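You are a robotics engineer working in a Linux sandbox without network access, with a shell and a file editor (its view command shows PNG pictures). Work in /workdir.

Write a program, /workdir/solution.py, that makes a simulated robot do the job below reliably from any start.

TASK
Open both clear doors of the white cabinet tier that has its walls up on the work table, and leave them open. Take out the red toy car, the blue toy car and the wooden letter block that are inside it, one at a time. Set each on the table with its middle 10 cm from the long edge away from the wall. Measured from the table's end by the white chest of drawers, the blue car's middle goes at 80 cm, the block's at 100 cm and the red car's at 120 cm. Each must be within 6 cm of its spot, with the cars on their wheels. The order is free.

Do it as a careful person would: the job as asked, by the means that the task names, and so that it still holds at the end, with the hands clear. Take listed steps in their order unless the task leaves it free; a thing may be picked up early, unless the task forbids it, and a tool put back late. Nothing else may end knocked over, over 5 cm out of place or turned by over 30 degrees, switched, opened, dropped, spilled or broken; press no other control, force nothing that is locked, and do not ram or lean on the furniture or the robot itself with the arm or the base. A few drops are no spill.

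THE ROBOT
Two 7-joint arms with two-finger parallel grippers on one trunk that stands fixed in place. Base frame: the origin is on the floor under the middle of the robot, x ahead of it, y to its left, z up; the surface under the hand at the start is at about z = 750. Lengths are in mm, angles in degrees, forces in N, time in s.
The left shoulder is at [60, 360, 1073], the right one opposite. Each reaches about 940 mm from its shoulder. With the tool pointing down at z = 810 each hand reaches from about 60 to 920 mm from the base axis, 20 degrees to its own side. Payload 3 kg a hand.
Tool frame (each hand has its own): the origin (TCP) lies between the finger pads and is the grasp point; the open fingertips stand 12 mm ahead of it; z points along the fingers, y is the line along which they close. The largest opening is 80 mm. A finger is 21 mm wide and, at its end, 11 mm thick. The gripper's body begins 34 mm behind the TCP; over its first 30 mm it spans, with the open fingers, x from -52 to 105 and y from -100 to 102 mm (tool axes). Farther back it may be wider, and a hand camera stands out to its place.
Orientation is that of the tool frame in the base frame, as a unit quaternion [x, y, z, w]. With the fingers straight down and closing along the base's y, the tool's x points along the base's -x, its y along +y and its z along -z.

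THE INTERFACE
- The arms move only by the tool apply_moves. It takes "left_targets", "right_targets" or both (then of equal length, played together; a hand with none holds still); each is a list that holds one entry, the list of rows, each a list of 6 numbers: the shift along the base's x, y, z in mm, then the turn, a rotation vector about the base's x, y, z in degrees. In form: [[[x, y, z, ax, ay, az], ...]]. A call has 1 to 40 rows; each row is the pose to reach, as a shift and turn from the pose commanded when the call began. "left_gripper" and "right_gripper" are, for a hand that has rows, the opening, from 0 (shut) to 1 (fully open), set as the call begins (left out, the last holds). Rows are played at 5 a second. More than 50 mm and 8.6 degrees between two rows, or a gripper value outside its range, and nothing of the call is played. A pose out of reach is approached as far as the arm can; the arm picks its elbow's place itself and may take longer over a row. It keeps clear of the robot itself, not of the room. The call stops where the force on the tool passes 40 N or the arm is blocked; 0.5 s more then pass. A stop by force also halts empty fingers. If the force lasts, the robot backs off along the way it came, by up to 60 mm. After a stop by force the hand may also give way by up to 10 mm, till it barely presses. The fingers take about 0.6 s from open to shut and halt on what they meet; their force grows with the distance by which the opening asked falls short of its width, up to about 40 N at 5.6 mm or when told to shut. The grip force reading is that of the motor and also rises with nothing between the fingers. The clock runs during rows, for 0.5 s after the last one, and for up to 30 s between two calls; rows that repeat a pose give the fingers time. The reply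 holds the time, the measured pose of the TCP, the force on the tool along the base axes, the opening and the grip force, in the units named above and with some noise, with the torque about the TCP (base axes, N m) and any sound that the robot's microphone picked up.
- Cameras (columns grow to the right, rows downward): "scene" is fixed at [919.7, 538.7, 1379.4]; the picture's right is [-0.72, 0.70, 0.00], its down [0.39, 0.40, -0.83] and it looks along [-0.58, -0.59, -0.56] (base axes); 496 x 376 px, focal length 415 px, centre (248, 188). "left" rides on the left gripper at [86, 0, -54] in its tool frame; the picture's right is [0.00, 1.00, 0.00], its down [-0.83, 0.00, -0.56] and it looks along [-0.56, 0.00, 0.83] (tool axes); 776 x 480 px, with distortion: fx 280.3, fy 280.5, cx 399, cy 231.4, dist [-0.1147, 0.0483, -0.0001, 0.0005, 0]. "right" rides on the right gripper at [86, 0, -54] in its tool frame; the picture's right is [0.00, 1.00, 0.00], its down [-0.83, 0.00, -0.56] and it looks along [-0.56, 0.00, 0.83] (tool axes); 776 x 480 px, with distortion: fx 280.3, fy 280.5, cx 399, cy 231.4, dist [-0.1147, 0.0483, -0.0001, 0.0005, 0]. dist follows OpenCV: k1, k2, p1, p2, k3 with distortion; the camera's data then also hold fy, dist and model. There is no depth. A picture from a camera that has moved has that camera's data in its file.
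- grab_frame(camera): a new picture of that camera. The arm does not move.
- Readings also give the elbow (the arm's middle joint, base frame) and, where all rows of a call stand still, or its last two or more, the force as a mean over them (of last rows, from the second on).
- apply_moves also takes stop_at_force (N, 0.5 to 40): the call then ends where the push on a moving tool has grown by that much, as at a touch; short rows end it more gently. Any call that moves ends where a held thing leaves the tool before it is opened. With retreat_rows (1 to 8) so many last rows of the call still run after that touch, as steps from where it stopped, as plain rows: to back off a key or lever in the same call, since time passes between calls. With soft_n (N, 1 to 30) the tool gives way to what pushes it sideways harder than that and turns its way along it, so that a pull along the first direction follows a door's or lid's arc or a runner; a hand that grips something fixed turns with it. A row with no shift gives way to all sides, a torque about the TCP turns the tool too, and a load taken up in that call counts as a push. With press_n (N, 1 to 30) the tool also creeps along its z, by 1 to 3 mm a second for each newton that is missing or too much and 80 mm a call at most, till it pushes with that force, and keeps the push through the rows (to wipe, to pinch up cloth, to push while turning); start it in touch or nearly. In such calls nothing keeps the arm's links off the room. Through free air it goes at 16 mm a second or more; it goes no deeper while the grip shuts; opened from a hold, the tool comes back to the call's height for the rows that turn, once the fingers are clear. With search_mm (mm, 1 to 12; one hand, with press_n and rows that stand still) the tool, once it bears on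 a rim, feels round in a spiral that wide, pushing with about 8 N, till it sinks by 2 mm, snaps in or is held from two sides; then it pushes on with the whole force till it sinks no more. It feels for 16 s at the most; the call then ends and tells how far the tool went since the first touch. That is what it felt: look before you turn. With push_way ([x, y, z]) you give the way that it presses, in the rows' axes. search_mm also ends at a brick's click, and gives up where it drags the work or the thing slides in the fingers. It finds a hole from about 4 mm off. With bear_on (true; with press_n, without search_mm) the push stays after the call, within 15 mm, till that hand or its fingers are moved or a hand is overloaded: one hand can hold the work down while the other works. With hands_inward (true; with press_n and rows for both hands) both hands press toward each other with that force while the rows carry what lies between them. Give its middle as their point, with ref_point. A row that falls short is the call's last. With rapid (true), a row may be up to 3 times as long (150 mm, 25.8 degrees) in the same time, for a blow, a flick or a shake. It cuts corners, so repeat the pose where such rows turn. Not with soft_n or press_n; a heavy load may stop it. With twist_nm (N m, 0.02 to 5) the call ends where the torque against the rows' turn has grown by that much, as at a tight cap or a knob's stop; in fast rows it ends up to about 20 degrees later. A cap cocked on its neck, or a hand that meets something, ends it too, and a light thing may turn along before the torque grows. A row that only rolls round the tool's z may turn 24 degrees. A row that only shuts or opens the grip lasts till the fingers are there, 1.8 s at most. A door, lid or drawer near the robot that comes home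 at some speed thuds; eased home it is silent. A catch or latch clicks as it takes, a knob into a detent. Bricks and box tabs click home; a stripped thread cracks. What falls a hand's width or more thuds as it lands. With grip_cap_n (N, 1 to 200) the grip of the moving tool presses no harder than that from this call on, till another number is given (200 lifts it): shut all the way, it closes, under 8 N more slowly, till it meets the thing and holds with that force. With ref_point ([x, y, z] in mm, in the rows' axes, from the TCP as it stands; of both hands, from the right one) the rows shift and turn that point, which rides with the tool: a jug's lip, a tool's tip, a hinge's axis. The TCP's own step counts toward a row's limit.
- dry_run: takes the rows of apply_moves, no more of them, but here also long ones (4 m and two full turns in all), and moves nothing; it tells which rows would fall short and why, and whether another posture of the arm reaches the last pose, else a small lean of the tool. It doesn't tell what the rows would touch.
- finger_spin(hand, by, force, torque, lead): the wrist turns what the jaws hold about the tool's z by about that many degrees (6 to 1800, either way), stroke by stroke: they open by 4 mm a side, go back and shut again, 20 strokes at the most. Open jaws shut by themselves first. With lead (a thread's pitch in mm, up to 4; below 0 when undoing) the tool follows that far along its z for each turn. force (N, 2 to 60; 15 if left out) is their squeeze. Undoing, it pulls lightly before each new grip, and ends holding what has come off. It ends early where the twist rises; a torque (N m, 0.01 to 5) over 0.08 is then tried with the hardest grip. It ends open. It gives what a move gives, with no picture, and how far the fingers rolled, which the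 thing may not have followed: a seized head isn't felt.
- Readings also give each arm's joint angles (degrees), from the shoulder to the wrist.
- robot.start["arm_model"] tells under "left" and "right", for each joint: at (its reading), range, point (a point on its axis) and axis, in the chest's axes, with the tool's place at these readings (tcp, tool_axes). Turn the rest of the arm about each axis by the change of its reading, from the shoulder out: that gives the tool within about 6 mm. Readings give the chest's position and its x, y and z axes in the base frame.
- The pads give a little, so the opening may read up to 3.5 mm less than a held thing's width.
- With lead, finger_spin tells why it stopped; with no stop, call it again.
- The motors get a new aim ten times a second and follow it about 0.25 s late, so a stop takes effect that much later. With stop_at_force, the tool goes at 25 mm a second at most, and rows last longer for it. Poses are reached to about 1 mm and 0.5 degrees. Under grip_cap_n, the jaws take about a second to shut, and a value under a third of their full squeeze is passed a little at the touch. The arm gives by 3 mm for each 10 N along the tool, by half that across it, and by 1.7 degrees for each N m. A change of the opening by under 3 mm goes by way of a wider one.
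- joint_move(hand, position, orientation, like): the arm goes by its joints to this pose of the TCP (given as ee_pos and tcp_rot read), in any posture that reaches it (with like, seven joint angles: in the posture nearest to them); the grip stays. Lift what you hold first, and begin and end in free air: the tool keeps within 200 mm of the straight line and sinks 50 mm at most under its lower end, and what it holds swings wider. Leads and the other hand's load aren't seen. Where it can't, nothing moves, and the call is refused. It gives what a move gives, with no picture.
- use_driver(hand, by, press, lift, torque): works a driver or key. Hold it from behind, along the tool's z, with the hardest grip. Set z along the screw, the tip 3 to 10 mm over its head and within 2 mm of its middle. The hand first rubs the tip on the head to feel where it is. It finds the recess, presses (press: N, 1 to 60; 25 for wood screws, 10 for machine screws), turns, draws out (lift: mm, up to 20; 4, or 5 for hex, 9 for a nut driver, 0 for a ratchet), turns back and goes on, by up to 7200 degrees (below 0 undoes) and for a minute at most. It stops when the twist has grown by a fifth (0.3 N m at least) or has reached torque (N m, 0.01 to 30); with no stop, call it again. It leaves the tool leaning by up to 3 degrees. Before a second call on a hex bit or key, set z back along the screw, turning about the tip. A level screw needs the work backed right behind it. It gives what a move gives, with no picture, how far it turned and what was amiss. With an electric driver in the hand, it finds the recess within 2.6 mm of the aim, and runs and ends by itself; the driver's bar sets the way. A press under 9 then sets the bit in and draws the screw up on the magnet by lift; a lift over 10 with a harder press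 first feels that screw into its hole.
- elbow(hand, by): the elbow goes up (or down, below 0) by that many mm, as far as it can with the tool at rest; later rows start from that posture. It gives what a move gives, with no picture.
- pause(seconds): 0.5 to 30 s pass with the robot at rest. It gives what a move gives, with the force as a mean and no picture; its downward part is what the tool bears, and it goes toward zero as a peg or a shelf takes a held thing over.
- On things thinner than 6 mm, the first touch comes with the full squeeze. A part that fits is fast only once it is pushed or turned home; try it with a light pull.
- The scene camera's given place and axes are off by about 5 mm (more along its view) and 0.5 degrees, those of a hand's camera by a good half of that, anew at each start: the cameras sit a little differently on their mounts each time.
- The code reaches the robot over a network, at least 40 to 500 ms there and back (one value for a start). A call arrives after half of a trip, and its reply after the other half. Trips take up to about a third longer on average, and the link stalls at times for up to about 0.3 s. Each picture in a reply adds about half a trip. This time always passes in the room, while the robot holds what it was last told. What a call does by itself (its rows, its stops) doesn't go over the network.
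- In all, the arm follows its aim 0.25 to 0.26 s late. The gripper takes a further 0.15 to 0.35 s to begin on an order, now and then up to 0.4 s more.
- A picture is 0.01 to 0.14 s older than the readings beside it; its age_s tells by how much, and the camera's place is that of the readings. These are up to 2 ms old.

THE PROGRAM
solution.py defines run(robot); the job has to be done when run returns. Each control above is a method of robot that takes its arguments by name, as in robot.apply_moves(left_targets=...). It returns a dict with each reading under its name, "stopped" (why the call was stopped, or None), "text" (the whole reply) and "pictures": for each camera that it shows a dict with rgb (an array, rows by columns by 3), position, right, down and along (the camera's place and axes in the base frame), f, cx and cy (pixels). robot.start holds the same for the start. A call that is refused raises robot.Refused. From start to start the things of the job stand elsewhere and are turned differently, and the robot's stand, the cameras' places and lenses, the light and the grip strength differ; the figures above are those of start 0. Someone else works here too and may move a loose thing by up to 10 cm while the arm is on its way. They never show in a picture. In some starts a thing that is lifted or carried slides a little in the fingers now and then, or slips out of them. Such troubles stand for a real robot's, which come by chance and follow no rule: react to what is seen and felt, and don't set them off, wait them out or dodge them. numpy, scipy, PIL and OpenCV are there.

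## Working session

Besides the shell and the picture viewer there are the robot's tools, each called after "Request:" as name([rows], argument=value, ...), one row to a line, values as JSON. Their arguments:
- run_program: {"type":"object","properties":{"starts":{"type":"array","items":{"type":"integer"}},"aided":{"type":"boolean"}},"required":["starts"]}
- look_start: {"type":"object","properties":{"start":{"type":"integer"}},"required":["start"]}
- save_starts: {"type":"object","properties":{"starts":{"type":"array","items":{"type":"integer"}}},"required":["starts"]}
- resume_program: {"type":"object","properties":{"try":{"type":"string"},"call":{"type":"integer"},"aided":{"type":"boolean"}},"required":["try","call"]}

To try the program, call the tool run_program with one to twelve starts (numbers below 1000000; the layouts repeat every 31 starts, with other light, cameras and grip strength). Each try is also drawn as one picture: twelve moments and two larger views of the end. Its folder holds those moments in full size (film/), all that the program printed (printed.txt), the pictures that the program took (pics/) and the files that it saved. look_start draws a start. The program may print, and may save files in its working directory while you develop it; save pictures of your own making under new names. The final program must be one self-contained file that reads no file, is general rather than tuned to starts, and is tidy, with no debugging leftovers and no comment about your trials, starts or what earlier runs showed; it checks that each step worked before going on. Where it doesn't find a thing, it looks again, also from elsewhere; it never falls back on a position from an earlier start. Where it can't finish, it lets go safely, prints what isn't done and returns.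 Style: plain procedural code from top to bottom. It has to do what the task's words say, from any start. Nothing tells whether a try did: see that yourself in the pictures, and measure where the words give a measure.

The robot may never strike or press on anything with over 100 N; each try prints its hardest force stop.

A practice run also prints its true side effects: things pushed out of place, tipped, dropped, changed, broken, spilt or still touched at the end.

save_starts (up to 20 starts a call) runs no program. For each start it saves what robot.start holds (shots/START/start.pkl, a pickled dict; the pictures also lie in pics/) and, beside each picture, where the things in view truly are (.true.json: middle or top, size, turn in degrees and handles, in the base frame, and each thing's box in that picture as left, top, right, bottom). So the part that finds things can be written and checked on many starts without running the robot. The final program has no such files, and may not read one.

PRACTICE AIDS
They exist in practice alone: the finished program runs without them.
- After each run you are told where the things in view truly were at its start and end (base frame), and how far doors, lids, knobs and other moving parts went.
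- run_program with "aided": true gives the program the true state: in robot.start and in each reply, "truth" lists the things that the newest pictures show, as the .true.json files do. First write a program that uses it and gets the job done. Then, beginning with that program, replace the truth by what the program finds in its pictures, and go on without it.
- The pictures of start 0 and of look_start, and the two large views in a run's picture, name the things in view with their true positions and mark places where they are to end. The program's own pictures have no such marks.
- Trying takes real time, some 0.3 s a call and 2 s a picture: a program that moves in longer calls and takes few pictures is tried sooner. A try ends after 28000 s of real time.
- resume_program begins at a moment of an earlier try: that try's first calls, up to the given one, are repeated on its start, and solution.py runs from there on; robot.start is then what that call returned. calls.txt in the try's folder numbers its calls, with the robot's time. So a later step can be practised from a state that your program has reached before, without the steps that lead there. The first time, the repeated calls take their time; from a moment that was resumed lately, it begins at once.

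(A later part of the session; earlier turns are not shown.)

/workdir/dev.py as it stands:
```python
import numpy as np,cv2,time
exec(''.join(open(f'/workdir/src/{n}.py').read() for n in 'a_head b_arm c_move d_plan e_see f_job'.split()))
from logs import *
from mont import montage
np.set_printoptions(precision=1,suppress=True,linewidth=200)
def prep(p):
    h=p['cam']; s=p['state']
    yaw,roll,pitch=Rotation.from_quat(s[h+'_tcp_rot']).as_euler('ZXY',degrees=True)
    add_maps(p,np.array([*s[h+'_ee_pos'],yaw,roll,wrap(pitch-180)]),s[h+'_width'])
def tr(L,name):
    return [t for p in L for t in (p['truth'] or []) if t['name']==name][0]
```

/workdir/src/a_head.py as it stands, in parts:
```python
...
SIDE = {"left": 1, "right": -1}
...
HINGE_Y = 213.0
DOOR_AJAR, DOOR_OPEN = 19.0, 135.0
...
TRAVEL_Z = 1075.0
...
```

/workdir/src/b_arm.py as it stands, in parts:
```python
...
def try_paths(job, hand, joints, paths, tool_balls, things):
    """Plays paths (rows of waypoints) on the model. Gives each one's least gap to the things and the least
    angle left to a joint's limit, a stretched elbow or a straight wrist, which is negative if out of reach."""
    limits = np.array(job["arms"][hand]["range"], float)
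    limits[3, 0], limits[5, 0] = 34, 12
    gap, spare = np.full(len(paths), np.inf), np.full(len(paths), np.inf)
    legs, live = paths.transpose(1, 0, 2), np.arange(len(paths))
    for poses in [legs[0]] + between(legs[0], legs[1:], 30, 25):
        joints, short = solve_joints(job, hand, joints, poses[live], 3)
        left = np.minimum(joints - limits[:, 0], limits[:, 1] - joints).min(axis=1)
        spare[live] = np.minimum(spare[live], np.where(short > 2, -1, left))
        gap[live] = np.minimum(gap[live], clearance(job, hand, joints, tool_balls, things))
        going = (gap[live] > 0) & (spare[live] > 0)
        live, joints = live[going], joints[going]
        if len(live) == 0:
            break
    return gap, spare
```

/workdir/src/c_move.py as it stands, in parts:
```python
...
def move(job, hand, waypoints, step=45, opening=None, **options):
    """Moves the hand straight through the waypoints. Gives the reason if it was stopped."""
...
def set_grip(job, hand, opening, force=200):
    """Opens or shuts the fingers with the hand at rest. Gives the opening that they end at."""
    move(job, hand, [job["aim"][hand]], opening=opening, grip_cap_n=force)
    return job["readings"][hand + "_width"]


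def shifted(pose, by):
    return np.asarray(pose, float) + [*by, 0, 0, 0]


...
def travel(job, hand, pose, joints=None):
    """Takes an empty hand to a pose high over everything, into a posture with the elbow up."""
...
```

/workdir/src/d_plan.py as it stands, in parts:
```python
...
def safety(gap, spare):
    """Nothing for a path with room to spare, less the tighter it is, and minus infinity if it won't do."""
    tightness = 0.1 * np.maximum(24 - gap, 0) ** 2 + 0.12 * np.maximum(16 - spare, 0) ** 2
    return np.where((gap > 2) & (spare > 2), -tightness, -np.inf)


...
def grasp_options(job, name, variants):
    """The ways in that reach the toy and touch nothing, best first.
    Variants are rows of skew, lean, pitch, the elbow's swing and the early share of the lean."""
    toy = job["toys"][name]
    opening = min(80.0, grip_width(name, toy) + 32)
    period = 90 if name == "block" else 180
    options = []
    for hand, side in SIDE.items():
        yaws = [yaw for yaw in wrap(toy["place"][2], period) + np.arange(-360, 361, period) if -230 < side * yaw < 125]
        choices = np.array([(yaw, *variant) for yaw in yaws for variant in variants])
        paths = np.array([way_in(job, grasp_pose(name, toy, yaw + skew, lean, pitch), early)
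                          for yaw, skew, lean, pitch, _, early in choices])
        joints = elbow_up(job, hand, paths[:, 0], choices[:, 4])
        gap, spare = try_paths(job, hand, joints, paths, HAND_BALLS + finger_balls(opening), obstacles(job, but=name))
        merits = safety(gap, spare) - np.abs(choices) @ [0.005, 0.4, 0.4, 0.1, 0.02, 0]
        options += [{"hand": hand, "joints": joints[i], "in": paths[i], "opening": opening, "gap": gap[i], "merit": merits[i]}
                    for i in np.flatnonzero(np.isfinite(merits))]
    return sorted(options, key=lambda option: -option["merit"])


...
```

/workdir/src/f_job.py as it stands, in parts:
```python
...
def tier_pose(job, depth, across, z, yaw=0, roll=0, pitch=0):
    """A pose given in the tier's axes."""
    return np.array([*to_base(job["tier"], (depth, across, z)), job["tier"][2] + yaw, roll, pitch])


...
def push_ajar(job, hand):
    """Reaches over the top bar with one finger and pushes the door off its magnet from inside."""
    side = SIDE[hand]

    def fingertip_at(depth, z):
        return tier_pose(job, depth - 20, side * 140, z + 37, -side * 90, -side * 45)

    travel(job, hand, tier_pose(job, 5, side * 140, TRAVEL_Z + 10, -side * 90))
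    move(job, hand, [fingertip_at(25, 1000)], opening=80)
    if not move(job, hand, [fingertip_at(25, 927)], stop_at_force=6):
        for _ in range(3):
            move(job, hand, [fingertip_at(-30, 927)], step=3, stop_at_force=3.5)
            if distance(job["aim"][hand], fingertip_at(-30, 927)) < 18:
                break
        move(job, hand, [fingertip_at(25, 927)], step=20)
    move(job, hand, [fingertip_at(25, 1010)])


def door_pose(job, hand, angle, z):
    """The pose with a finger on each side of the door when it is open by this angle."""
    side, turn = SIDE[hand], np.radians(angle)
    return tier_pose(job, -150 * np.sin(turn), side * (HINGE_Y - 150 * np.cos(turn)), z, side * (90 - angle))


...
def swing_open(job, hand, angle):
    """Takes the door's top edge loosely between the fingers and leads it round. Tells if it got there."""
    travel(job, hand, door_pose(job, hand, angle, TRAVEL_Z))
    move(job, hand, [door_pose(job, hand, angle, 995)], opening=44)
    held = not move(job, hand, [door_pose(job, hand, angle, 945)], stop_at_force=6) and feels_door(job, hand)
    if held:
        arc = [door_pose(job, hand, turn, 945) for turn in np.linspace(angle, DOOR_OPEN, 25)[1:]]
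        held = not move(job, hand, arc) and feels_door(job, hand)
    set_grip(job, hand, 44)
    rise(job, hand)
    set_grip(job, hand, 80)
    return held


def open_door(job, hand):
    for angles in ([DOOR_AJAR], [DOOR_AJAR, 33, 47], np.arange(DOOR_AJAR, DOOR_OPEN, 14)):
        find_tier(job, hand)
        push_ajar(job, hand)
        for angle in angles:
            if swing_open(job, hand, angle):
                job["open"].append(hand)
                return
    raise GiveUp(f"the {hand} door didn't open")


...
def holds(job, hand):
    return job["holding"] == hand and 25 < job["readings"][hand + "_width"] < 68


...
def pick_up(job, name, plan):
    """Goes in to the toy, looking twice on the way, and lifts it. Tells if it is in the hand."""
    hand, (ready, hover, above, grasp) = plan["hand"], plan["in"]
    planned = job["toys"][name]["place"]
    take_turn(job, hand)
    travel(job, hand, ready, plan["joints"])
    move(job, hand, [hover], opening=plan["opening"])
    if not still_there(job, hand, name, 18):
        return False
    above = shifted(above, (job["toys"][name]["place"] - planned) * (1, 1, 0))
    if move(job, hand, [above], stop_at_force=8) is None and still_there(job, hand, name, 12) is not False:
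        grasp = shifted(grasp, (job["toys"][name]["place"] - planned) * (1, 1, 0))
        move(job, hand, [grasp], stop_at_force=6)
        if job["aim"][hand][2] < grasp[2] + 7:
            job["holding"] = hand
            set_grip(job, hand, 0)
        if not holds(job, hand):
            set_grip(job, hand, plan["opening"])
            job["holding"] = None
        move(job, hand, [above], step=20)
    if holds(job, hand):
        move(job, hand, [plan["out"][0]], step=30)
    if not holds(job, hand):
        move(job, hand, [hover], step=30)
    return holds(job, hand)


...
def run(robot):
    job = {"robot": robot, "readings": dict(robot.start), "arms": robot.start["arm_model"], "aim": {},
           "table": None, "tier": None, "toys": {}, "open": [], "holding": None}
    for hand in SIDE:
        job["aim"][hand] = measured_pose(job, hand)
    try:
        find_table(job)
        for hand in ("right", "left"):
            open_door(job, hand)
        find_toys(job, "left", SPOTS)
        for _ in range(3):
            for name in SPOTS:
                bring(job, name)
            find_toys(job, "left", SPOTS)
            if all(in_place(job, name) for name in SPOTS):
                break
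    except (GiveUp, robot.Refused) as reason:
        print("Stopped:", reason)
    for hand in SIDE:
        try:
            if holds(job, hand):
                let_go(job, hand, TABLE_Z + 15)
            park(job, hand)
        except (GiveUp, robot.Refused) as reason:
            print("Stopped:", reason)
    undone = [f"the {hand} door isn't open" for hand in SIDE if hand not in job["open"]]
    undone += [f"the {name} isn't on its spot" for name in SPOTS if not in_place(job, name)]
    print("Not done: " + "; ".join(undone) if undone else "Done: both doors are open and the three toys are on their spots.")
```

```bash
cd /workdir; grep -n "plan_fetch" runs/012_start5/dev.txt | head -1 | cut -c1-400; awk '/plan_fetch/{c++} c==1' runs/012_start5/dev.txt | cut -c1-330; awk '/plan_fetch/{c++} c>=12' runs/012_start5/dev.txt | cut -c1-330 | grep -v PIC
```

```text
60:    > plan_fetch ('red car', 'right', array([751.9,  60.4, 797.4,  90. ,   0. , -10. ]), 16, array([ 66.,  29., -41.,  86.,  30.,  68., -71.]), array([279.8, 215.9, 784.4,  90.1,   0. , -10. ]), 'pred', array([ 43.,  75., -30.,  45.,  42.,  63., -74.]), array([ 95.,  40., -24., 115.,  45.,  25., -54.])) 6.6s
    > plan_fetch ('red car', 'right', array([751.9,  60.4, 797.4,  90. ,   0. , -10. ]), 16, array([ 66.,  29., -41.,  86.,  30.,  68., -71.]), array([279.8, 215.9, 784.4,  90.1,   0. , -10. ]), 'pred', array([ 43.,  75., -30.,  45.,  42.,  63., -74.]), array([ 95.,  40., -24., 115.,  45.,  25., -54.])) 6.6s
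52 126.6 j l [ 400  500 1101] F [0 1 0] w 80.0 J [-22 -34   0 147   0  67 -22]
53 130.0 j r [ 626   49 1075] F [0 0 0] w 79.5 J [ 63  28 -36  86  27  68 -69]
54 132.0 a r [ 734   49 1026] F [ 0  0 -1] w 69.7 J [ 45  51 -30  53  32  77 -71]
55 PIC 6 [('toy', 759, 65, 794, -89.0, 0), ('toy', 761, -155, 794, -89.0, 0), ('let', 730, -46, 781, -89.0, 0)] [[579.0, -47.0]] [134.3, 135.1]
    > see_car ('red car', array([761.7,  67.3,  89.3]), 0, 1.06) 0.5s
56 140.1 a r [760  56 862] F [0 0 0] w 69.7 J [ 40  69 -26  45  36  67 -72]
57 PIC 7 [('toy', 759, 65, 794, -89.0, 0), ('toy', 761, -155, 794, -89.0, 0), ('let', 730, -46, 781, -89.0, 0)] [[579.0, -47.0]] [134.3, 135.1]
    > see_car ('red car', array([765.3,  68.7, 450.5]), 0, 0.88) 0.6s
58 143.7 a r [762  67 809] F [1 1 0] w 69.7 J [ 35  83 -23  25  33  70 -68] right hand out of reach, approached as far as the arm can: row 2 (row 2: the arm is stretched; short by 11.0 mm and 0.0 degrees)
59 144.6 a r [762  67 809] F [0 0 0] w 69.7 J [ 35  83 -23  25  33  70 -68]
60 146.6 a r [763  56 861] F [0 0 0] w 69.7 J [ 38  70 -22  42  31  68 -71]
61 148.7 a r [ 736   49 1025] F [0 0 0] w 69.7 J [ 41  51 -22  52  27  76 -69]
62 149.7 a r [ 702   48 1074] F [ 1  0 -1] w 69.7 J [ 45  41 -23  63  25  76 -68]
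63 151.0 a r [ 702   48 1074] F [-1  0  0] w 79.8 J [ 44  41 -23  62  25  76 -68]
64 154.3 j r [ 506  -50 1075] F [0 1 0] w 79.8 J [ 42  -1  -7 119   0  62  35]
65 PIC 8 [('toy', 759, 65, 794, -89.0, 0), ('toy', 761, -155, 794, -89.0, 0), ('let', 730, -46, 781, -89.0, 0)] [[579.0, -47.0]] [134.3, 135.1]
    > see_tier [579.4 -51.9   0.9] 0.2s
66 157.3 j r [ 679  -80 1075] F [ 1 -1  0] w 79.8 J [25 24  0 85  0 71 23]
67 PIC 9 [('toy', 759, 65, 794, -89.0, 0), ('toy', 761, -155, 794, -89.0, 0), ('let', 730, -46, 781, -89.0, 0)] [[579.0, -47.0]] [134.3, 135.1]
    > see_car ('red car', array([753.7,  54.9, 268. ]), 0, 0.95) 0.2s
    > see_car ('blue car', array([ 755.7, -156.1,  271.6]), 0, 0.85) 0.2s
    > see_block (array([726.9, -50.6,   1.9]), 763.0, 0.78) 0.3s
    > plan_fetch ('red car', 'right', array([752. ,  60.1, 801.1,  90.8,   0. , -20. ]), 24, array([ 29.,  20.,   3.,  95.,  19.,  56., -69.]), array([279.8, 215.9, 788.1, 180.1,   0. , -20. ]), 'pred', array([ 27.,  66.,   3.,  56.,  20.,  50., -75.]), array([  47.,   42.,   19.,  104.,    7.,   45., -122.])) 3.9s
227 541.5 j l [ 400  500 1100] F [0 0 0] w 79.7 J [-22 -34   0 147   0  67 -22]
228 544.0 j r [ 625   38 1074] F [0 0 0] w 80.1 J [ 27  20   5  95  18  57 -68]
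229 546.0 a r [ 734   39 1024] F [0 0 0] w 69.8 J [ 26  42   2  66  18  64 -71]
    > see_car ('red car', array([761. ,  69.5, 449.3]), 0, 1.06) 0.4s
231 554.0 a r [762  49 862] F [-1  1  0] w 69.8 J [ 25  61   4  57  18  54 -74]
    > see_car ('red car', array([765.2,  69.9, 270.7]), 0, 0.9) 0.7s
233 558.2 a r [766  70 801] F [1 0 0] w 69.8 J [ 26  73   4  44  17  55 -72]
234 559.9 a r [766  70 801] F [0 0 0] w 37.4 J [ 26  73   4  44  17  55 -72]
235 562.3 a r [761  48 863] F [0 0 0] w 0.2 J [ 26  60   3  58  19  54 -74] stopped in row 4 (right hand): the held thing left the tool; the commanded pose is now the measured one
236 564.2 a r [ 735   38 1024] F [ 0  0 -1] w 0.2 J [ 25  42   3  66  18  64 -71]
237 565.2 a r [ 699   38 1075] F [ 0 -1 -1] w 0.2 J [ 26  33   4  74  18  64 -69]
238 566.7 a r [ 700   38 1075] F [0 0 0] w 80.0 J [ 26  33   4  74  17  64 -69]
239 570.0 j r [ 506  -51 1076] F [0 1 0] w 80.0 J [ 37  -1  -2 119   0  62  34]
    > see_tier [579.4 -50.1   0.6] 0.3s
241 572.6 j r [ 680  -79 1075] F [0 0 0] w 80.0 J [25 24 -1 85  0 71 23]
    > see_car ('red car', array([756.8,  42. , 261.7]), 0, 0.89) 0.3s
    > see_car None 0.0s
    > see_block (array([666.7, 203.7, -13.7]), 750.0, 0.11) 0.3s
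    > plan_fetch ('red car', 'right', array([756.8,  42. , 797.4,  81.7,   0. , -10. ]), 17, array([ 67.,  27., -42.,  90.,  28.,  66., -64.]), array([279.8, 215.9, 784.4,  90.1,   0. , -10. ]), 'pred', array([ 44.,  72., -30.,  51.,  42.,  59., -69.]), array([ 94.,  39., -23., 115.,  44.,  24., -53.])) 4.9s
243 581.3 j r [ 629   30 1076] F [0 0 0] w 80.0 J [ 64  26 -38  90  26  65 -62]
244 582.8 a r [ 739   31 1025] F [ 0  0 -1] w 70.0 J [ 45  49 -31  58  32  74 -65]
    > see_car ('red car', array([764.7,  51.9,  81.1]), 0, 1.05) 0.4s
246 590.8 a r [762  42 862] F [0 0 0] w 70.0 J [ 42  65 -27  52  36  63 -66]
    > see_car ('red car', array([768.2,  51.9,  83.2]), 0, 0.88) 0.7s
248 595.0 a r [768  51 798] F [ 0 -1  0] w 70.0 J [ 38  77 -24  39  35  63 -64]
249 597.0 a r [768  52 799] F [1 0 0] w 37.7 J [ 38  77 -24  39  35  63 -64]
250 599.3 a r [763  40 862] F [1 0 0] w 0.1 J [ 42  66 -28  52  38  64 -67] stopped in row 4 (right hand): the held thing left the tool; the commanded pose is now the measured one
251 601.2 a r [ 738   30 1025] F [ 0  0 -1] w 0.1 J [ 46  49 -32  59  34  73 -66]
252 602.2 a r [ 699   30 1074] F [0 1 0] w 0.1 J [ 52  39 -34  70  30  73 -64]
253 603.9 a r [ 699   30 1075] F [-1  0 -1] w 80.1 J [ 52  39 -34  69  30  73 -64]
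254 607.8 j r [ 509  -51 1076] F [0 0 0] w 80.1 J [ 44  -1  -9 119   0  62  34]
    > see_tier [579.4 -50.1   0.6] 0.2s
256 610.1 j r [ 680  -80 1075] F [0 0 1] w 80.1 J [24 24  0 85  0 71 24]
    > see_car ('red car', array([764.2,  32.7, 267.5]), 0, 0.95) 0.3s
    > see_car None 0.0s
    > see_block (array([798.6, 203.8, -45.9]), 750.0, 0.08) 0.5s
    > plan_fetch ('red car', 'right', array([764.2,  32.7, 797.4,  87.5,   0. , -10. ]), 22, array([ 66.,  26., -42.,  90.,  28.,  67., -70.]), array([279.8, 215.9, 784.4,  90.1,   0. , -10. ]), 'pred', array([ 41.,  73., -30.,  48.,  42.,  62., -75.]), array([ 95.,  40., -24., 115.,  45.,  25., -54.])) 5.0s
258 619.2 j r [ 629   20 1075] F [0 0 0] w 80.1 J [ 62  25 -36  90  25  66 -69]
259 620.4 a r [ 739   23 1026] F [ 0 -1  1] w 69.7 J [ 45  49 -31  58  33  75 -72]
    > see_car ('red car', array([771.4,  42.9, 269.6]), 0, 1.02) 0.4s
261 628.5 a r [771  33 862] F [0 0 0] w 69.7 J [ 39  68 -26  46  36  67 -72]
    > see_car ('red car', array([775.4,  43.3, 450.2]), 0, 0.88) 0.9s
263 633.2 a r [774  44 798] F [0 0 0] w 69.7 J [ 34  83 -23  26  34  69 -68]
264 635.1 a r [774  44 798] F [ 0 -1  0] w 37.6 J [ 34  83 -23  27  34  69 -67]
265 636.5 a r [771  33 862] F [-1  0 -2] w 37.6 J [ 37  67 -22  47  32  66 -71]
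266 638.5 a r [ 739   21 1025] F [ 1  0 -1] w 37.6 J [ 42  47 -26  59  29  74 -70]
267 643.4 a r [280 216 819] F [1 1 0] w 37.5 J [ 85  32 -15 118  28  24 -42]
268 646.1 a r [280 216 785] F [1 0 0] w 37.5 J [ 84  37 -13 116  31  20 -45] stopped in row 10 (right hand): the force on the tool changed by as much as was asked; the commanded pose now lies on the row's li
269 647.9 a r [280 216 785] F [ 0 -1  0] w 79.8 J [ 84  37 -13 116  31  20 -45]
270 649.5 a r [280 204 850] F [0 0 0] w 79.8 J [ 86  27 -17 121  26  25 -41]
    > see_car ('red car', array([282. , 214.5, 453. ]), 0, 0.75) 0.9s
272 652.6 a r [ 280  205 1074] F [ 0  0 -1] w 79.8 J [ 89   6 -22 114   7  52 -26]
273 656.7 j r [ 400 -500 1100] F [0 0 0] w 79.8 J [-22 -34  -1 147   0  67 -22]
274 659.4 j l [ 510  -50 1076] F [ 0 -1  0] w 79.7 J [ 42  10   0 105   0  65  43]
    > see_tier [575.6 -47.6   0.3] 0.3s
276 661.8 j l [ 676  -17 1075] F [ 0  0 -1] w 79.7 J [32 33  0 71  0 76 32]
    > see_car None 0.0s
    > see_car None 0.0s
    > see_block (array([556.9, 203. ,  39.2]), 750.0, 0.16) 0.3s
278 665.2 j l [ 330   46 1076] F [0 0 0] w 79.7 J [ 44 -20   2 139   7  67  44]
    > see_car ('red car', array([274.9, 208.9, 450.1]), 0, 1.01) 0.4s
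    > see_car ('blue car', array([ 276.9, -183.2,  271.3]), 0, 0.91) 0.5s
    > see_block (array([279.4,  13.6,   1.9]), 750.0, 0.84) 1.4s
280 670.5 j l [ 400  500 1100] F [ 0 -1  1] w 79.7 J [-22 -34   0 147   0  67 -22]
```

```bash
cd /workdir; cp -r src src_bak_012; python - <<'E'
import re
def sub(f,a,b):
    s=open(f).read(); assert s.count(a)==1,(f,a,s.count(a)); open(f,'w').write(s.replace(a,b))
f='src/f_job.py'
sub(f,'''    travel(job, hand, tier_pose(job, 5, side * 140, TRAVEL_Z + 10, -side * 90))
    move(job, hand, [fingertip_at(25, 1000)], opening=80)
''','''    upright = tier_pose(job, 5, side * 140, TRAVEL_Z, -side * 90)
    travel(job, hand, upright)
    move(job, hand, [fingertip_at(25, 990)], opening=80)
''')
sub(f,'''    move(job, hand, [fingertip_at(25, 1010)])
''','''    move(job, hand, [fingertip_at(25, 990), upright], step=30)
''')
sub(f,'''-150 * np.sin(turn), side * (HINGE_Y - 150 * np.cos(turn))''','''-180 * np.sin(turn), side * (HINGE_Y - 180 * np.cos(turn))''')
sub(f,'''[door_pose(job, hand, angle, 995)], opening=44)''','''[door_pose(job, hand, angle, 995)], opening=40)''')
sub(f,'''    set_grip(job, hand, 44)
''','''    set_grip(job, hand, 40)
''')
sub(f,'''([DOOR_AJAR], [DOOR_AJAR, 33, 47], np.arange(DOOR_AJAR, DOOR_OPEN, 14))''','''([DOOR_AJAR], DOOR_AJAR + np.array([3, 11, 19]), np.arange(DOOR_AJAR, DOOR_OPEN, 9))''')
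sub(f,'''        if not holds(job, hand):
            set_grip(job, hand, plan["opening"])
            job["holding"] = None
''','''        if not holds(job, hand):
            set_grip(job, hand, plan["opening"])
            job["holding"] = None
''')
E
sed -n 150,185p src/f_job.py; cat cover3.py
```

```text
    """Goes in to the toy, looking twice on the way, and lifts it. Tells if it is in the hand."""
    hand, (ready, hover, above, grasp) = plan["hand"], plan["in"]
    planned = job["toys"][name]["place"]
    take_turn(job, hand)
    travel(job, hand, ready, plan["joints"])
    move(job, hand, [hover], opening=plan["opening"])
    if not still_there(job, hand, name, 18):
        return False
    above = shifted(above, (job["toys"][name]["place"] - planned) * (1, 1, 0))
    if move(job, hand, [above], stop_at_force=8) is None and still_there(job, hand, name, 12) is not False:
        grasp = shifted(grasp, (job["toys"][name]["place"] - planned) * (1, 1, 0))
        move(job, hand, [grasp], stop_at_force=6)
        if job["aim"][hand][2] < grasp[2] + 7:
            job["holding"] = hand
            set_grip(job, hand, 0)
        if not holds(job, hand):
            set_grip(job, hand, plan["opening"])
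            job["holding"] = None
        move(job, hand, [above], step=20)
    if holds(job, hand):
        move(job, hand, [plan["out"][0]], step=30)
    if not holds(job, hand):
        move(job, hand, [hover], step=30)
    return holds(job, hand)


def set_down(job, name, plan):
    """Carries the toy out and lets it go. Tells if it was then seen where it was left."""
    hand, (start, clear, low, over, release, _, _) = plan["hand"], plan["out"]
    upright = job["toys"][name]["roll"] == 0
    stopped = move(job, hand, [clear, low, over], step=35)
    if not holds(job, hand):
        if job["aim"][hand][2] < CARRY_Z - 10:
            move(job, hand, [clear, start, plan["in"][1]])
        return False
    let_go(job, hand, release[2] - 25 if upright or stopped else release[2])
from dev import *
import sys,pickle
from multiprocessing import Pool
st=pickle.load(open('shots/0/start.pkl','rb'))
def mk(X,Y,tx,ty):
    toy=lambda u,v,yaw:{'place':np.array([X+u,Y+v,yaw],float),'roll':0,'floor':763.}
    return {'readings':st,'arms':st['arm_model'],'tier':np.array([X,Y,0.]),'table':np.array([180.+tx,-1000+ty,0]),'toys':{'red car':toy(181,110,-90),'blue car':toy(181,-110,-90),'block':toy(151,0,-90)}}
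L=[(559,0,0,0),(615,0,50,0),(584,-35,0,0),(561,-50,0,-50),(584,-94,0,-50),(584,19,0,0),(634,16,50,0),(608,0,0,0),(584,-26,0,-50),(584,-49,0,0)]
def overlap(job,n):
    t=job['toys'][n]; h=(18,18) if n=='block' else (62,31)
    pts=to_base(t['place'],[(a*h[0],b*h[1],z) for a in np.linspace(-1,1,7) for b in(-1,0,1) for z in((780,) if n=='block' else (780,800))])
    for pl,(lo,hi) in ((pl,b) for pl,bs in obstacles(job,n) for b in bs):
        l=to_local(pl,pts)
        if (np.linalg.norm(l-np.clip(l,lo,hi),axis=1)<2).any(): return True
    return False
def show(job,n,b):
    if not b: return None
    J=solve_joints(job,b['hand'],b['joints'][None],b['out'][0][None],8)[0]
    si=try_paths(job,b['hand'],b['joints'][None],b['in'][None],HAND_BALLS,[])[1]
    g,s=try_paths(job,b['hand'],J,b['out'][None],HAND_BALLS,obstacles(job,n))
    return '%s %s J3=%.0f gap %.0f spare %.0f | z%.0f out %s gap %.0f spare %.0f'%(b['hand'],b['in'][3][3:].round(),b['joints'][2],b['gap'],si[0],b['out'][0][2],b['out'][4].round(),g[0],s[0])
def case(mode,i,seed=0):
    rng=np.random.default_rng(i+1000*seed)
    l=L[rng.integers(len(L))] if mode!='nom' else L[i//3%10]; n=['red car','blue car','block'][i%3]
    job=mk(*l); X,Y=l[:2]
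    for m in list(SPOTS)[:i%3]: job['toys'][m].update(place=np.array([*spot_of(job,m)[:2],90]),floor=750.)
    t=job['toys'][n]; p0=t['place'].copy()
    while mode!='nom':
        if mode=='stage':
            t['place']=np.array([X-170,Y+rng.choice([-100,0,100]),rng.choice([0,90])],float); t['floor']=750.
        elif mode=='move':
            a=rng.uniform(0,6.28);r=rng.uniform(50,100); t['place']=p0+[r*np.cos(a),r*np.sin(a),rng.uniform(-15,15)]
        elif mode=='drop':
            t['place']=np.array([X+rng.uniform(20,300),Y+rng.uniform(-200,200),rng.uniform(-180,180)]); t['roll']=0 if n=='block' else rng.choice([0,0,180,111,-111])
        else:
            t['place']=np.array([rng.uniform(job['table'][0]+30,X-25),rng.uniform(-380,380),rng.uniform(-180,180)]); t['floor']=750.; t['roll']=0 if n=='block' else rng.choice([0,0,180,111,-111])
        if not overlap(job,n): break
    return l,job,n
def one(a):
    l,job,n=case(*a); t=job['toys'][n]
    t0=time.time(); b=plan_fetch(job,n); T=time.time()-t0
    return b is not None,T,b and b['gap'],'%d %s %s %s r%d %s'%(a[1],l,n,(t['place']-[l[0],l[1],0]).round(),t['roll'],show(job,n,b))
if __name__=='__main__':
    mode=sys.argv[1]; seed=int(sys.argv[3]) if len(sys.argv)>3 else 0
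    R=Pool().map(one,[(mode,i,seed) for i in range(int(sys.argv[2]))],1)
    for ok,T,g,s in R:
        if not ok or mode=='nom' or len(sys.argv)>4: print(s)
    print(np.mean([r[0] for r in R]),'time',np.mean([r[1] for r in R]),np.max([r[1] for r in R]),'gap<6',np.mean([r[2]<6 for r in R if r[0]]))
```

```bash
cd /workdir; python - <<'E'
def sub(f,a,b):
    s=open(f).read(); assert s.count(a)==1,(f,a,s.count(a)); open(f,'w').write(s.replace(a,b))
sub('src/b_arm.py','''    limits[3, 0], limits[5, 0] = 34, 12
''','''    limits[3, 0], limits[5, 0] = 34, 12
    weights = (1, 1, 1, 0.6, 1, 1, 1)
''')
sub('src/b_arm.py','''np.minimum(joints - limits[:, 0], limits''','''np.minimum((joints - limits[:, 0]) * weights, limits''')
sub('src/d_plan.py','''        merits = safety(gap, spare) - np.abs(choices) @ [0.005, 0.4, 0.4, 0.1, 0.02, 0]
''','''        repeats = sum(np.abs(paths[:, 3] - grasp).max(axis=1) < 20 for grasp in job["tried"][hand])
        merits = safety(gap, spare) - np.abs(choices) @ [0.005, 0.4, 0.4, 0.1, 0.02, 0] - 10 * repeats
''')
sub('src/d_plan.py','''    """The ways in that reach the toy and touch nothing, best first.
''','''    """The ways in that reach the toy and touch nothing, best first; one that was tried before counts for less.
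''')
sub('src/f_job.py','''        return False
    above = shifted(above,''','''        return False
    job["tried"][hand].append(grasp)
    above = shifted(above,''')
sub('src/f_job.py','''"open": [], "holding": None}''','''"open": [], "holding": None, "tried": {hand: [] for hand in SIDE}}''')
sub('cover3.py',"return {'readings':st,","return {'tried':{'left':[],'right':[]},'readings':st,")
E
./build.sh dev_log.py; cat dev.py; OMP_NUM_THREADS=1 python cover3.py nom 30
```

```text
910 ../solution.py
import numpy as np,cv2,time
exec(''.join(open(f'/workdir/src/{n}.py').read() for n in 'a_head b_arm c_move d_plan e_see f_job'.split()))
from logs import *
from mont import montage
np.set_printoptions(precision=1,suppress=True,linewidth=200)
def prep(p):
    h=p['cam']; s=p['state']
    yaw,roll,pitch=Rotation.from_quat(s[h+'_tcp_rot']).as_euler('ZXY',degrees=True)
    add_maps(p,np.array([*s[h+'_ee_pos'],yaw,roll,wrap(pitch-180)]),s[h+'_width'])
def tr(L,name):
    return [t for p in L for t in (p['truth'] or []) if t['name']==name][0]
0 (559, 0, 0, 0) red car [181. 110. -90.] r0 left [-90.   0.  10.] J3=-49 gap 18 spare 25 | z1025 out [ 389. -100.  784.  -90.    0.   10.] gap 31 spare 22
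1 (559, 0, 0, 0) blue car [ 181. -110.  -90.] r0 right [90.  0. 10.] J3=-49 gap 18 spare 25 | z1025 out [389.   0. 784.  90.   0.  10.] gap 31 spare 20
2 (559, 0, 0, 0) block [151.   0. -90.] r0 right [ 0. 10. 10.] J3=1 gap 36 spare 14 | z1025 out [280.   0. 776.  90.   0.  10.] gap 44 spare 14
3 (615, 0, 50, 0) red car [181. 110. -90.] r0 left [90.  0. 10.] J3=-43 gap 39 spare 16 | z1025 out [330. 200. 784.   0.   0.  10.] gap 75 spare 9
4 (615, 0, 50, 0) blue car [ 181. -110.  -90.] r0 right [-90.   0.  10.] J3=-43 gap 39 spare 16 | z1025 out [ 330. -200.  784.    0.    0.   10.] gap 75 spare 9
5 (615, 0, 50, 0) block [151.   0. -90.] r0 right [ 90.  10. -30.] J3=51 gap 27 spare 11 | z1025 out [330.   0. 780. 180.   0. -30.] gap 32 spare 11
6 (584, -35, 0, 0) red car [181. 110. -90.] r0 left [90.  0.  0.] J3=-46 gap 28 spare 13 | z1025 out [ 414. -135.  783.  -90.    0.    0.] gap 34 spare 15
7 (584, -35, 0, 0) blue car [ 181. -110.  -90.] r0 right [-90.   0.  10.] J3=1 gap 29 spare 16 | z1025 out [414. -35. 784.   0.   0.  10.] gap 61 spare 17
8 (584, -35, 0, 0) block [151.   0. -90.] r0 right [ 90.  10. -20.] J3=2 gap 40 spare 18 | z1025 out [280.   0. 778. 180.   0. -20.] gap 36 spare 18
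9 (561, -50, 0, -50) red car [181. 110. -90.] r0 right [ 90.   0. -10.] J3=-42 gap 18 spare 11 | z1025 out [280. 150. 784. 135.   0. -10.] gap 51 spare 15
10 (561, -50, 0, -50) blue car [ 181. -110.  -90.] r0 right [90.  0. 10.] J3=-50 gap 22 spare 28 | z1025 out [391. -50. 784.  90.   0.  10.] gap 31 spare 16
11 (561, -50, 0, -50) block [151.   0. -90.] r0 right [ 0.  0. 10.] J3=-45 gap 30 spare 12 | z1025 out [280. -50. 771.   0.   0.  10.] gap 36 spare 12
12 (584, -94, 0, -50) red car [181. 110. -90.] r0 right [-90.   0.  10.] J3=-42 gap 24 spare 11 | z1025 out [280. 150. 784. -45.   0.  10.] gap 55 spare 15
13 (584, -94, 0, -50) blue car [ 181. -110.  -90.] r0 right [90.  0. 10.] J3=-50 gap 22 spare 27 | z1025 out [414.   6. 784.  90.   0.  10.] gap 31 spare 17
14 (584, -94, 0, -50) block [151.   0. -90.] r0 right [ 0. 10. 10.] J3=-44 gap 47 spare 16 | z1025 out [280. -50. 776.   0.   0.  10.] gap 37 spare 13
15 (584, 19, 0, 0) red car [181. 110. -90.] r0 left [90.  0.  0.] J3=-47 gap 33 spare 16 | z1025 out [414. -81. 783. -90.   0.   0.] gap 34 spare 13
16 (584, 19, 0, 0) blue car [ 181. -110.  -90.] r0 right [-90.   0.   0.] J3=-47 gap 30 spare 14 | z1025 out [414.  19. 783.  90.   0.   0.] gap 63 spare 15
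17 (584, 19, 0, 0) block [151.   0. -90.] r0 left [-90. -10. -20.] J3=2 gap 39 spare 16 | z1025 out [ 280.    0.  778. -180.    0.  -20.] gap 36 spare 16
18 (634, 16, 50, 0) red car [181. 110. -90.] r0 left [90.  0. 10.] J3=-43 gap 37 spare 12 | z1025 out [330. 200. 784.   0.   0.  10.] gap 77 spare 8
19 (634, 16, 50, 0) blue car [ 181. -110.  -90.] r0 right [-90.   0.  10.] J3=-42 gap 29 spare 8 | z1025 out [ 330. -200.  784.    0.    0.   10.] gap 77 spare 8
20 (634, 16, 50, 0) block [151.   0. -90.] r0 left [88.  3. 29.] J3=-8 gap 14 spare 11 | z1025 out [330.   0. 773.   0.   0.  29.] gap 35 spare 12
21 (608, 0, 0, 0) red car [181. 110. -90.] r0 left [90.  0.  0.] J3=-46 gap 27 spare 16 | z1025 out [ 438. -100.  783.  -90.    0.    0.] gap 34 spare 15
22 (608, 0, 0, 0) blue car [ 181. -110.  -90.] r0 right [-90.   0.   0.] J3=-46 gap 28 spare 16 | z1025 out [438. 100. 783.  90.   0.   0.] gap 34 spare 15
23 (608, 0, 0, 0) block [151.   0. -90.] r0 left [90. 10. 30.] J3=4 gap 34 spare 13 | z1025 out [280.   0. 780.   0.   0.  30.] gap 36 spare 13
24 (584, -26, 0, -50) red car [181. 110. -90.] r0 left [90.  0.  0.] J3=-47 gap 29 spare 14 | z1025 out [ 414. -126.  783.  -90.    0.    0.] gap 34 spare 15
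25 (584, -26, 0, -50) blue car [ 181. -110.  -90.] r0 right [-90.   0.  10.] J3=1 gap 28 spare 15 | z1025 out [414. -26. 784.   0.   0.  10.] gap 61 spare 17
26 (584, -26, 0, -50) block [151.   0. -90.] r0 right [ 90.  10. -20.] J3=2 gap 40 spare 17 | z1025 out [280. -50. 778. 180.   0. -20.] gap 36 spare 16
27 (584, -49, 0, 0) red car [181. 110. -90.] r0 left [90.  0.  0.] J3=-46 gap 26 spare 12 | z1025 out [ 414. -149.  783.  -90.    0.    0.] gap 34 spare 16
28 (584, -49, 0, 0) blue car [ 181. -110.  -90.] r0 right [90.  0. 10.] J3=-49 gap 18 spare 24 | z1025 out [414. -49. 784.  90.   0.  10.] gap 31 spare 17
29 (584, -49, 0, 0) block [151.   0. -90.] r0 right [ 90.  10. -20.] J3=2 gap 40 spare 19 | z1025 out [280.   0. 778. 180.   0. -20.] gap 36 spare 18
1.0 time 4.588744831085205 12.52396273612976 gap<6 0.0
```

Request:
run_program(starts=[18,23,28,5], aided=true)

```text
start 18: the program ran to its end; ended at 296 s after 121 calls; force stops 0; side effects: none; picture: runs/013_start18/film.png
truly, at the start (base frame, mm): base tier left door middle [584.0, 20.0, 871.0], turned to 0.0 degrees (shut 0.0, open 150.0); base tier right door middle [584.0, -198.0, 871.0], turned to 0.0 degrees (shut 0.0, open 150.0); toy car middle [765.0, 21.0, 794.0], turned -90.0 degrees; work table front strip top [305.0, -50.0, 750.0], turned -90.0 degrees; toy car middle [765.0, -199.0, 794.0], turned -90.0 degrees; letter block middle [735.0, -89.0, 781.0], turned -90.0 degrees; base tier left side panel middle [785.0, 146.0, 872.0], turned to 90.0 degrees (shut 0.0, open 90.0); base tier front snap bead middle [586.0, -89.0, 967.0], slid to 0.0 (shut 0.0, open 4.0); base tier right snap bead middle [785.0, -322.0, 967.0], slid to 0.0 (shut 0.0, open 4.0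); next tier right side panel middle [710.0, 339.0, 779.0], turned to -0.0 degrees (shut 0.0, open 90.0); base tier door frame middle [584.0, -89.0, 846.0], turned to 90.0 degrees (shut 0.0, open 90.0); next tier right door middle [612.0, 372.0, 768.0], turned to -0.0 degrees (shut 0.0, open 150.0); base tier right side panel middle [785.0, -324.0, 872.0], turned to 90.0 degrees (shut 0.0, open 90.0); next tier door frame middle [587.0, 481.0, 768.0], turned to -0.0 degrees (shut 0.0, open 90.0); base tier middle [785.0, -89.0, 769.0], turned -90.0 degrees; rubber mallet middle [515.0, -520.0, 779.0], turned -86.0 degrees
truly, at the end (base frame, mm): base tier left door middle [507.0, 197.0, 871.0], turned to 134.0 degrees (shut 0.0, open 150.0); base tier right door middle [507.0, -375.0, 871.0], turned to 134.4 degrees (shut 0.0, open 150.0); toy car middle [280.0, 157.0, 781.0], turned -45.0 degrees; work table front strip top [305.0, -50.0, 750.0], turned -90.0 degrees; toy car middle [279.0, -238.0, 781.0], turned -90.0 degrees; letter block middle [278.0, -42.0, 768.0], turned -90.0 degrees; rubber mallet middle [515.0, -520.0, 779.0], turned -86.0 degrees; next tier door frame middle [587.0, 481.0, 768.0], turned to -0.0 degrees (shut 0.0, open 90.0); next tier left door middle [612.0, 590.0, 768.0], turned to -0.0 degrees (shut 0.0, open 150.0); next tier right door middle [612.0, 372.0, 768.0], turned to -0.0 degrees (shut 0.0, open 150.0); sponge middle [510.0, -770.0, 766.0]
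truly, parts that move: base tier left door turns from 0 (shut) to 150 (open) degrees: 0 at the start, 0 to 134 on the way, 134 at the end; base tier right door turns from 0 (shut) to 150 (open) degrees: 0 at the start, 0 to 134.4 on the way, 134.4 at the end; base tier left side panel turns from 0 (shut) to 90 (open) degrees: 90 at the start, 90 to 90 on the way, 90 at the end; base tier front snap bead slides from 0 (shut) to 4 (open) mm: 0 at the start, 0 to 0 on the way, 0 at the end; base tier right snap bead slides from 0 (shut) to 4 (open) mm: 0 at the start, 0 to 0 on the way, 0 at the end; next tier right side panel turns from 0 (shut) to 90 (open) degrees: -0 at the start, -0 to -0 on the way, -0 at the end; base tier door frame turns from 0 (shut) to 90 (open) degrees: 90 at the start, 90 to 90 on the way, 90 at the end; next tier right door turns from 0 (shut) to 150 (open) degrees: -0 at the start, -0 to -0 on the way, -0 at the end
Done: both doors are open and the three toys are on their spots.

start 23: the program ran to its end; ended at 289 s after 118 calls; force stops 0; side effects: none; picture: runs/013_start23/film.png
truly, at the start (base frame, mm): base tier left door middle [634.0, 125.0, 871.0], turned to 0.0 degrees (shut 0.0, open 150.0); base tier right door middle [634.0, -93.0, 871.0], turned to 0.0 degrees (shut 0.0, open 150.0); toy car middle [815.0, 126.0, 794.0], turned -90.0 degrees; work table front strip top [355.0, 0.0, 750.0], turned -90.0 degrees; toy car middle [815.0, -94.0, 794.0], turned -90.0 degrees; letter block middle [785.0, 16.0, 781.0], turned -90.0 degrees; base tier front snap bead middle [636.0, 16.0, 967.0], slid to 0.0 (shut 0.0, open 4.0); base tier door frame middle [634.0, 16.0, 846.0], turned to 90.0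 degrees (shut 0.0, open 90.0); base tier right side panel middle [835.0, -219.0, 872.0], turned to 90.0 degrees (shut 0.0, open 90.0); rubber mallet middle [565.0, -470.0, 779.0], turned -86.0 degrees; base tier left side panel middle [835.0, 251.0, 872.0], turned to 90.0 degrees (shut 0.0, open 90.0); next tier right door middle [662.0, 477.0, 768.0], turned to -0.0 degrees (shut 0.0, open 150.0); next tier right side panel middle [760.0, 444.0, 779.0], turned to -0.0 degrees (shut 0.0, open 90.0)
truly, at the end (base frame, mm): base tier left door middle [556.0, 299.0, 871.0], turned to 132.1 degrees (shut 0.0, open 150.0); base tier right door middle [561.0, -272.0, 871.0], turned to 136.1 degrees (shut 0.0, open 150.0); toy car middle [324.0, 199.0, 781.0], turned 180.0 degrees; work table front strip top [355.0, 0.0, 750.0], turned -90.0 degrees; toy car middle [325.0, -201.0, 781.0], turned 0.0 degrees; letter block middle [329.0, -1.0, 768.0], turned -180.0 degrees; rubber mallet middle [565.0, -470.0, 779.0], turned -86.0 degrees; next tier door frame middle [637.0, 586.0, 768.0], turned to -0.0 degrees (shut 0.0, open 90.0); next tier right door middle [662.0, 477.0, 768.0], turned to -0.0 degrees (shut 0.0, open 150.0); sponge middle [560.0, -720.0, 766.0]
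truly, parts that move: base tier left door turns from 0 (shut) to 150 (open) degrees: 0 at the start, 0 to 132.1 on the way, 132.1 at the end; base tier right door turns from 0 (shut) to 150 (open) degrees: 0 at the start, 0 to 136.1 on the way, 136.1 at the end; base tier front snap bead slides from 0 (shut) to 4 (open) mm: 0 at the start, 0 to 0.1 on the way, 0 at the end; base tier door frame turns from 0 (shut) to 90 (open) degrees: 90 at the start, 89.7 to 90 on the way, 90 at the end; base tier right side panel turns from 0 (shut) to 90 (open) degrees: 90 at the start, 90 to 90 on the way, 90 at the end; base tier left side panel turns from 0 (shut) to 90 (open) degrees: 90 at the start, 90 to 90 on the way, 90 at the end; next tier right door turns from 0 (shut) to 150 (open) degrees: -0 at the start, -0 to -0 on the way, -0 at the end; next tier right side panel turns from 0 (shut) to 90 (open) degrees: -0 at the start, -0 to -0 on the way, -0 at the end
Done: both doors are open and the three toys are on their spots.

start 28: the program ran to its end; ended at 448 s after 200 calls; force stops 0; side effects: none; picture: runs/013_start28/film.png
truly, at the start (base frame, mm): base tier left door middle [634.0, 125.0, 871.0], turned to 0.0 degrees (shut 0.0, open 150.0); base tier right door middle [634.0, -93.0, 871.0], turned to 0.0 degrees (shut 0.0, open 150.0); toy car middle [815.0, 126.0, 794.0], turned -90.0 degrees; work table front strip top [355.0, 0.0, 750.0], turned -90.0 degrees; toy car middle [815.0, -94.0, 794.0], turned -90.0 degrees; letter block middle [785.0, 16.0, 781.0], turned -90.0 degrees; base tier front snap bead middle [636.0, 16.0, 967.0], slid to 0.0 (shut 0.0, open 4.0); base tier left side panel middle [835.0, 251.0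, 872.0], turned to 90.0 degrees (shut 0.0, open 90.0); base tier door frame middle [634.0, 16.0, 846.0], turned to 90.0 degrees (shut 0.0, open 90.0); next tier right door middle [662.0, 477.0, 768.0], turned to -0.0 degrees (shut 0.0, open 150.0); next tier right side panel middle [760.0, 444.0, 779.0], turned to -0.0 degrees (shut 0.0, open 90.0); base tier right side panel middle [835.0, -219.0, 872.0], turned to 90.0 degrees (shut 0.0, open 90.0); rubber mallet middle [565.0, -470.0, 779.0], turned -86.0 degrees
truly, at the end (base frame, mm): base tier left door middle [554.0, 300.0, 871.0], turned to 134.0 degrees (shut 0.0, open 150.0); base tier right door middle [558.0, -272.0, 871.0], turned to 135.4 degrees (shut 0.0, open 150.0); toy car middle [337.0, 201.0, 781.0], turned 180.0 degrees; work table front strip top [355.0, 0.0, 750.0], turned -90.0 degrees; toy car middle [332.0, -201.0, 781.0], turned 0.0 degrees; letter block middle [327.0, -2.0, 768.0], turned -180.0 degrees; rubber mallet middle [565.0, -470.0, 779.0], turned -86.0 degrees; next tier door frame middle [637.0, 586.0, 768.0], turned to -0.0 degrees (shut 0.0, open 90.0); next tier right door middle [662.0, 477.0, 768.0], turned to -0.0 degrees (shut 0.0, open 150.0); sponge middle [560.0, -720.0, 766.0]
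truly, parts that move: base tier left door turns from 0 (shut) to 150 (open) degrees: 0 at the start, 0 to 134.1 on the way, 134 at the end; base tier right door turns from 0 (shut) to 150 (open) degrees: 0 at the start, 0 to 135.6 on the way, 135.4 at the end; base tier front snap bead slides from 0 (shut) to 4 (open) mm: 0 at the start, 0 to 0 on the way, 0 at the end; base tier left side panel turns from 0 (shut) to 90 (open) degrees: 90 at the start, 90 to 90 on the way, 90 at the end; base tier door frame turns from 0 (shut) to 90 (open) degrees: 90 at the start, 89.7 to 90 on the way, 90 at the end; next tier right door turns from 0 (shut) to 150 (open) degrees: -0 at the start, -0 to -0 on the way, -0 at the end; next tier right side panel turns from 0 (shut) to 90 (open) degrees: -0 at the start, -0 to -0 on the way, -0 at the end; base tier right side panel turns from 0 (shut) to 90 (open) degrees: 90 at the start, 90 to 90 on the way, 90 at the end
Done: both doors are open and the three toys are on their spots.

start 5: the program ran to its end; ended at 299 s after 120 calls; force stops 0; side effects: none; picture: runs/013_start5/film.png
truly, at the start (base frame, mm): base tier left door middle [584.0, 67.0, 871.0], turned to 0.0 degrees (shut 0.0, open 150.0); base tier right door middle [584.0, -151.0, 871.0], turned to 0.0 degrees (shut 0.0, open 150.0); toy car middle [765.0, 68.0, 794.0], turned -90.0 degrees; work table front strip top [305.0, 0.0, 750.0], turned -90.0 degrees; toy car middle [765.0, -152.0, 794.0], turned -90.0 degrees; letter block middle [735.0, -42.0, 781.0], turned -90.0 degrees; base tier left snap bead middle [785.0, 191.0, 967.0], slid to 0.0 (shut 0.0, open 4.0); base tier front snap bead middle [586.0, -42.0,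 967.0], slid to 0.0 (shut 0.0, open 4.0); base tier left side panel middle [785.0, 193.0, 872.0], turned to 90.0 degrees (shut 0.0, open 90.0); base tier right snap bead middle [785.0, -276.0, 967.0], slid to 0.0 (shut 0.0, open 4.0); base tier right side panel middle [785.0, -277.0, 872.0], turned to 90.0 degrees (shut 0.0, open 90.0); base tier door frame middle [584.0, -42.0, 846.0], turned to 90.0 degrees (shut 0.0, open 90.0); rubber mallet middle [515.0, -470.0, 779.0], turned -86.0 degrees; next tier right side panel middle [710.0, 386.0, 779.0], turned to -0.0 degrees (shut 0.0, open 90.0); base tier middle [785.0, -42.0, 769.0], turned -90.0 degrees; next tier right door middle [612.0, 419.0, 768.0], turned to -0.0 degrees (shut 0.0, open 150.0)
truly, at the end (base frame, mm): base tier left door middle [503.0, 238.0, 871.0], turned to 133.1 degrees (shut 0.0, open 150.0); base tier right door middle [509.0, -333.0, 871.0], turned to 134.9 degrees (shut 0.0, open 150.0); toy car middle [280.0, 214.0, 781.0], turned -45.0 degrees; work table front strip top [305.0, 0.0, 750.0], turned -90.0 degrees; toy car middle [281.0, -185.0, 781.0], turned -90.0 degrees; letter block middle [279.0, 21.0, 768.0], turned 0.0 degrees; rubber mallet middle [515.0, -470.0, 779.0], turned -86.0 degrees; next tier door frame middle [587.0, 528.0, 768.0], turned to -0.0 degrees (shut 0.0, open 90.0); next tier right door middle [612.0, 419.0, 768.0], turned to -0.0 degrees (shut 0.0, open 150.0); sponge middle [510.0, -720.0, 766.0]; next tier left door middle [612.0, 637.0, 768.0], turned to -0.0 degrees (shut 0.0, open 150.0)
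truly, parts that move: base tier left door turns from 0 (shut) to 150 (open) degrees: 0 at the start, 0 to 133.1 on the way, 133.1 at the end; base tier right door turns from 0 (shut) to 150 (open) degrees: 0 at the start, 0 to 135.6 on the way, 134.9 at the end; base tier left snap bead slides from 0 (shut) to 4 (open) mm: 0 at the start, 0 to 0 on the way, 0 at the end; base tier front snap bead slides from 0 (shut) to 4 (open) mm: 0 at the start, 0 to 0 on the way, 0 at the end; base tier left side panel turns from 0 (shut) to 90 (open) degrees: 90 at the start, 90 to 90 on the way, 90 at the end; base tier right snap bead slides from 0 (shut) to 4 (open) mm: 0 at the start, 0 to 0 on the way, 0 at the end; base tier right side panel turns from 0 (shut) to 90 (open) degrees: 90 at the start, 90 to 90 on the way, 90 at the end; base tier door frame turns from 0 (shut) to 90 (open) degrees: 90 at the start, 90 to 90 on the way, 90 at the end
Done: both doors are open and the three toys are on their spots.
```

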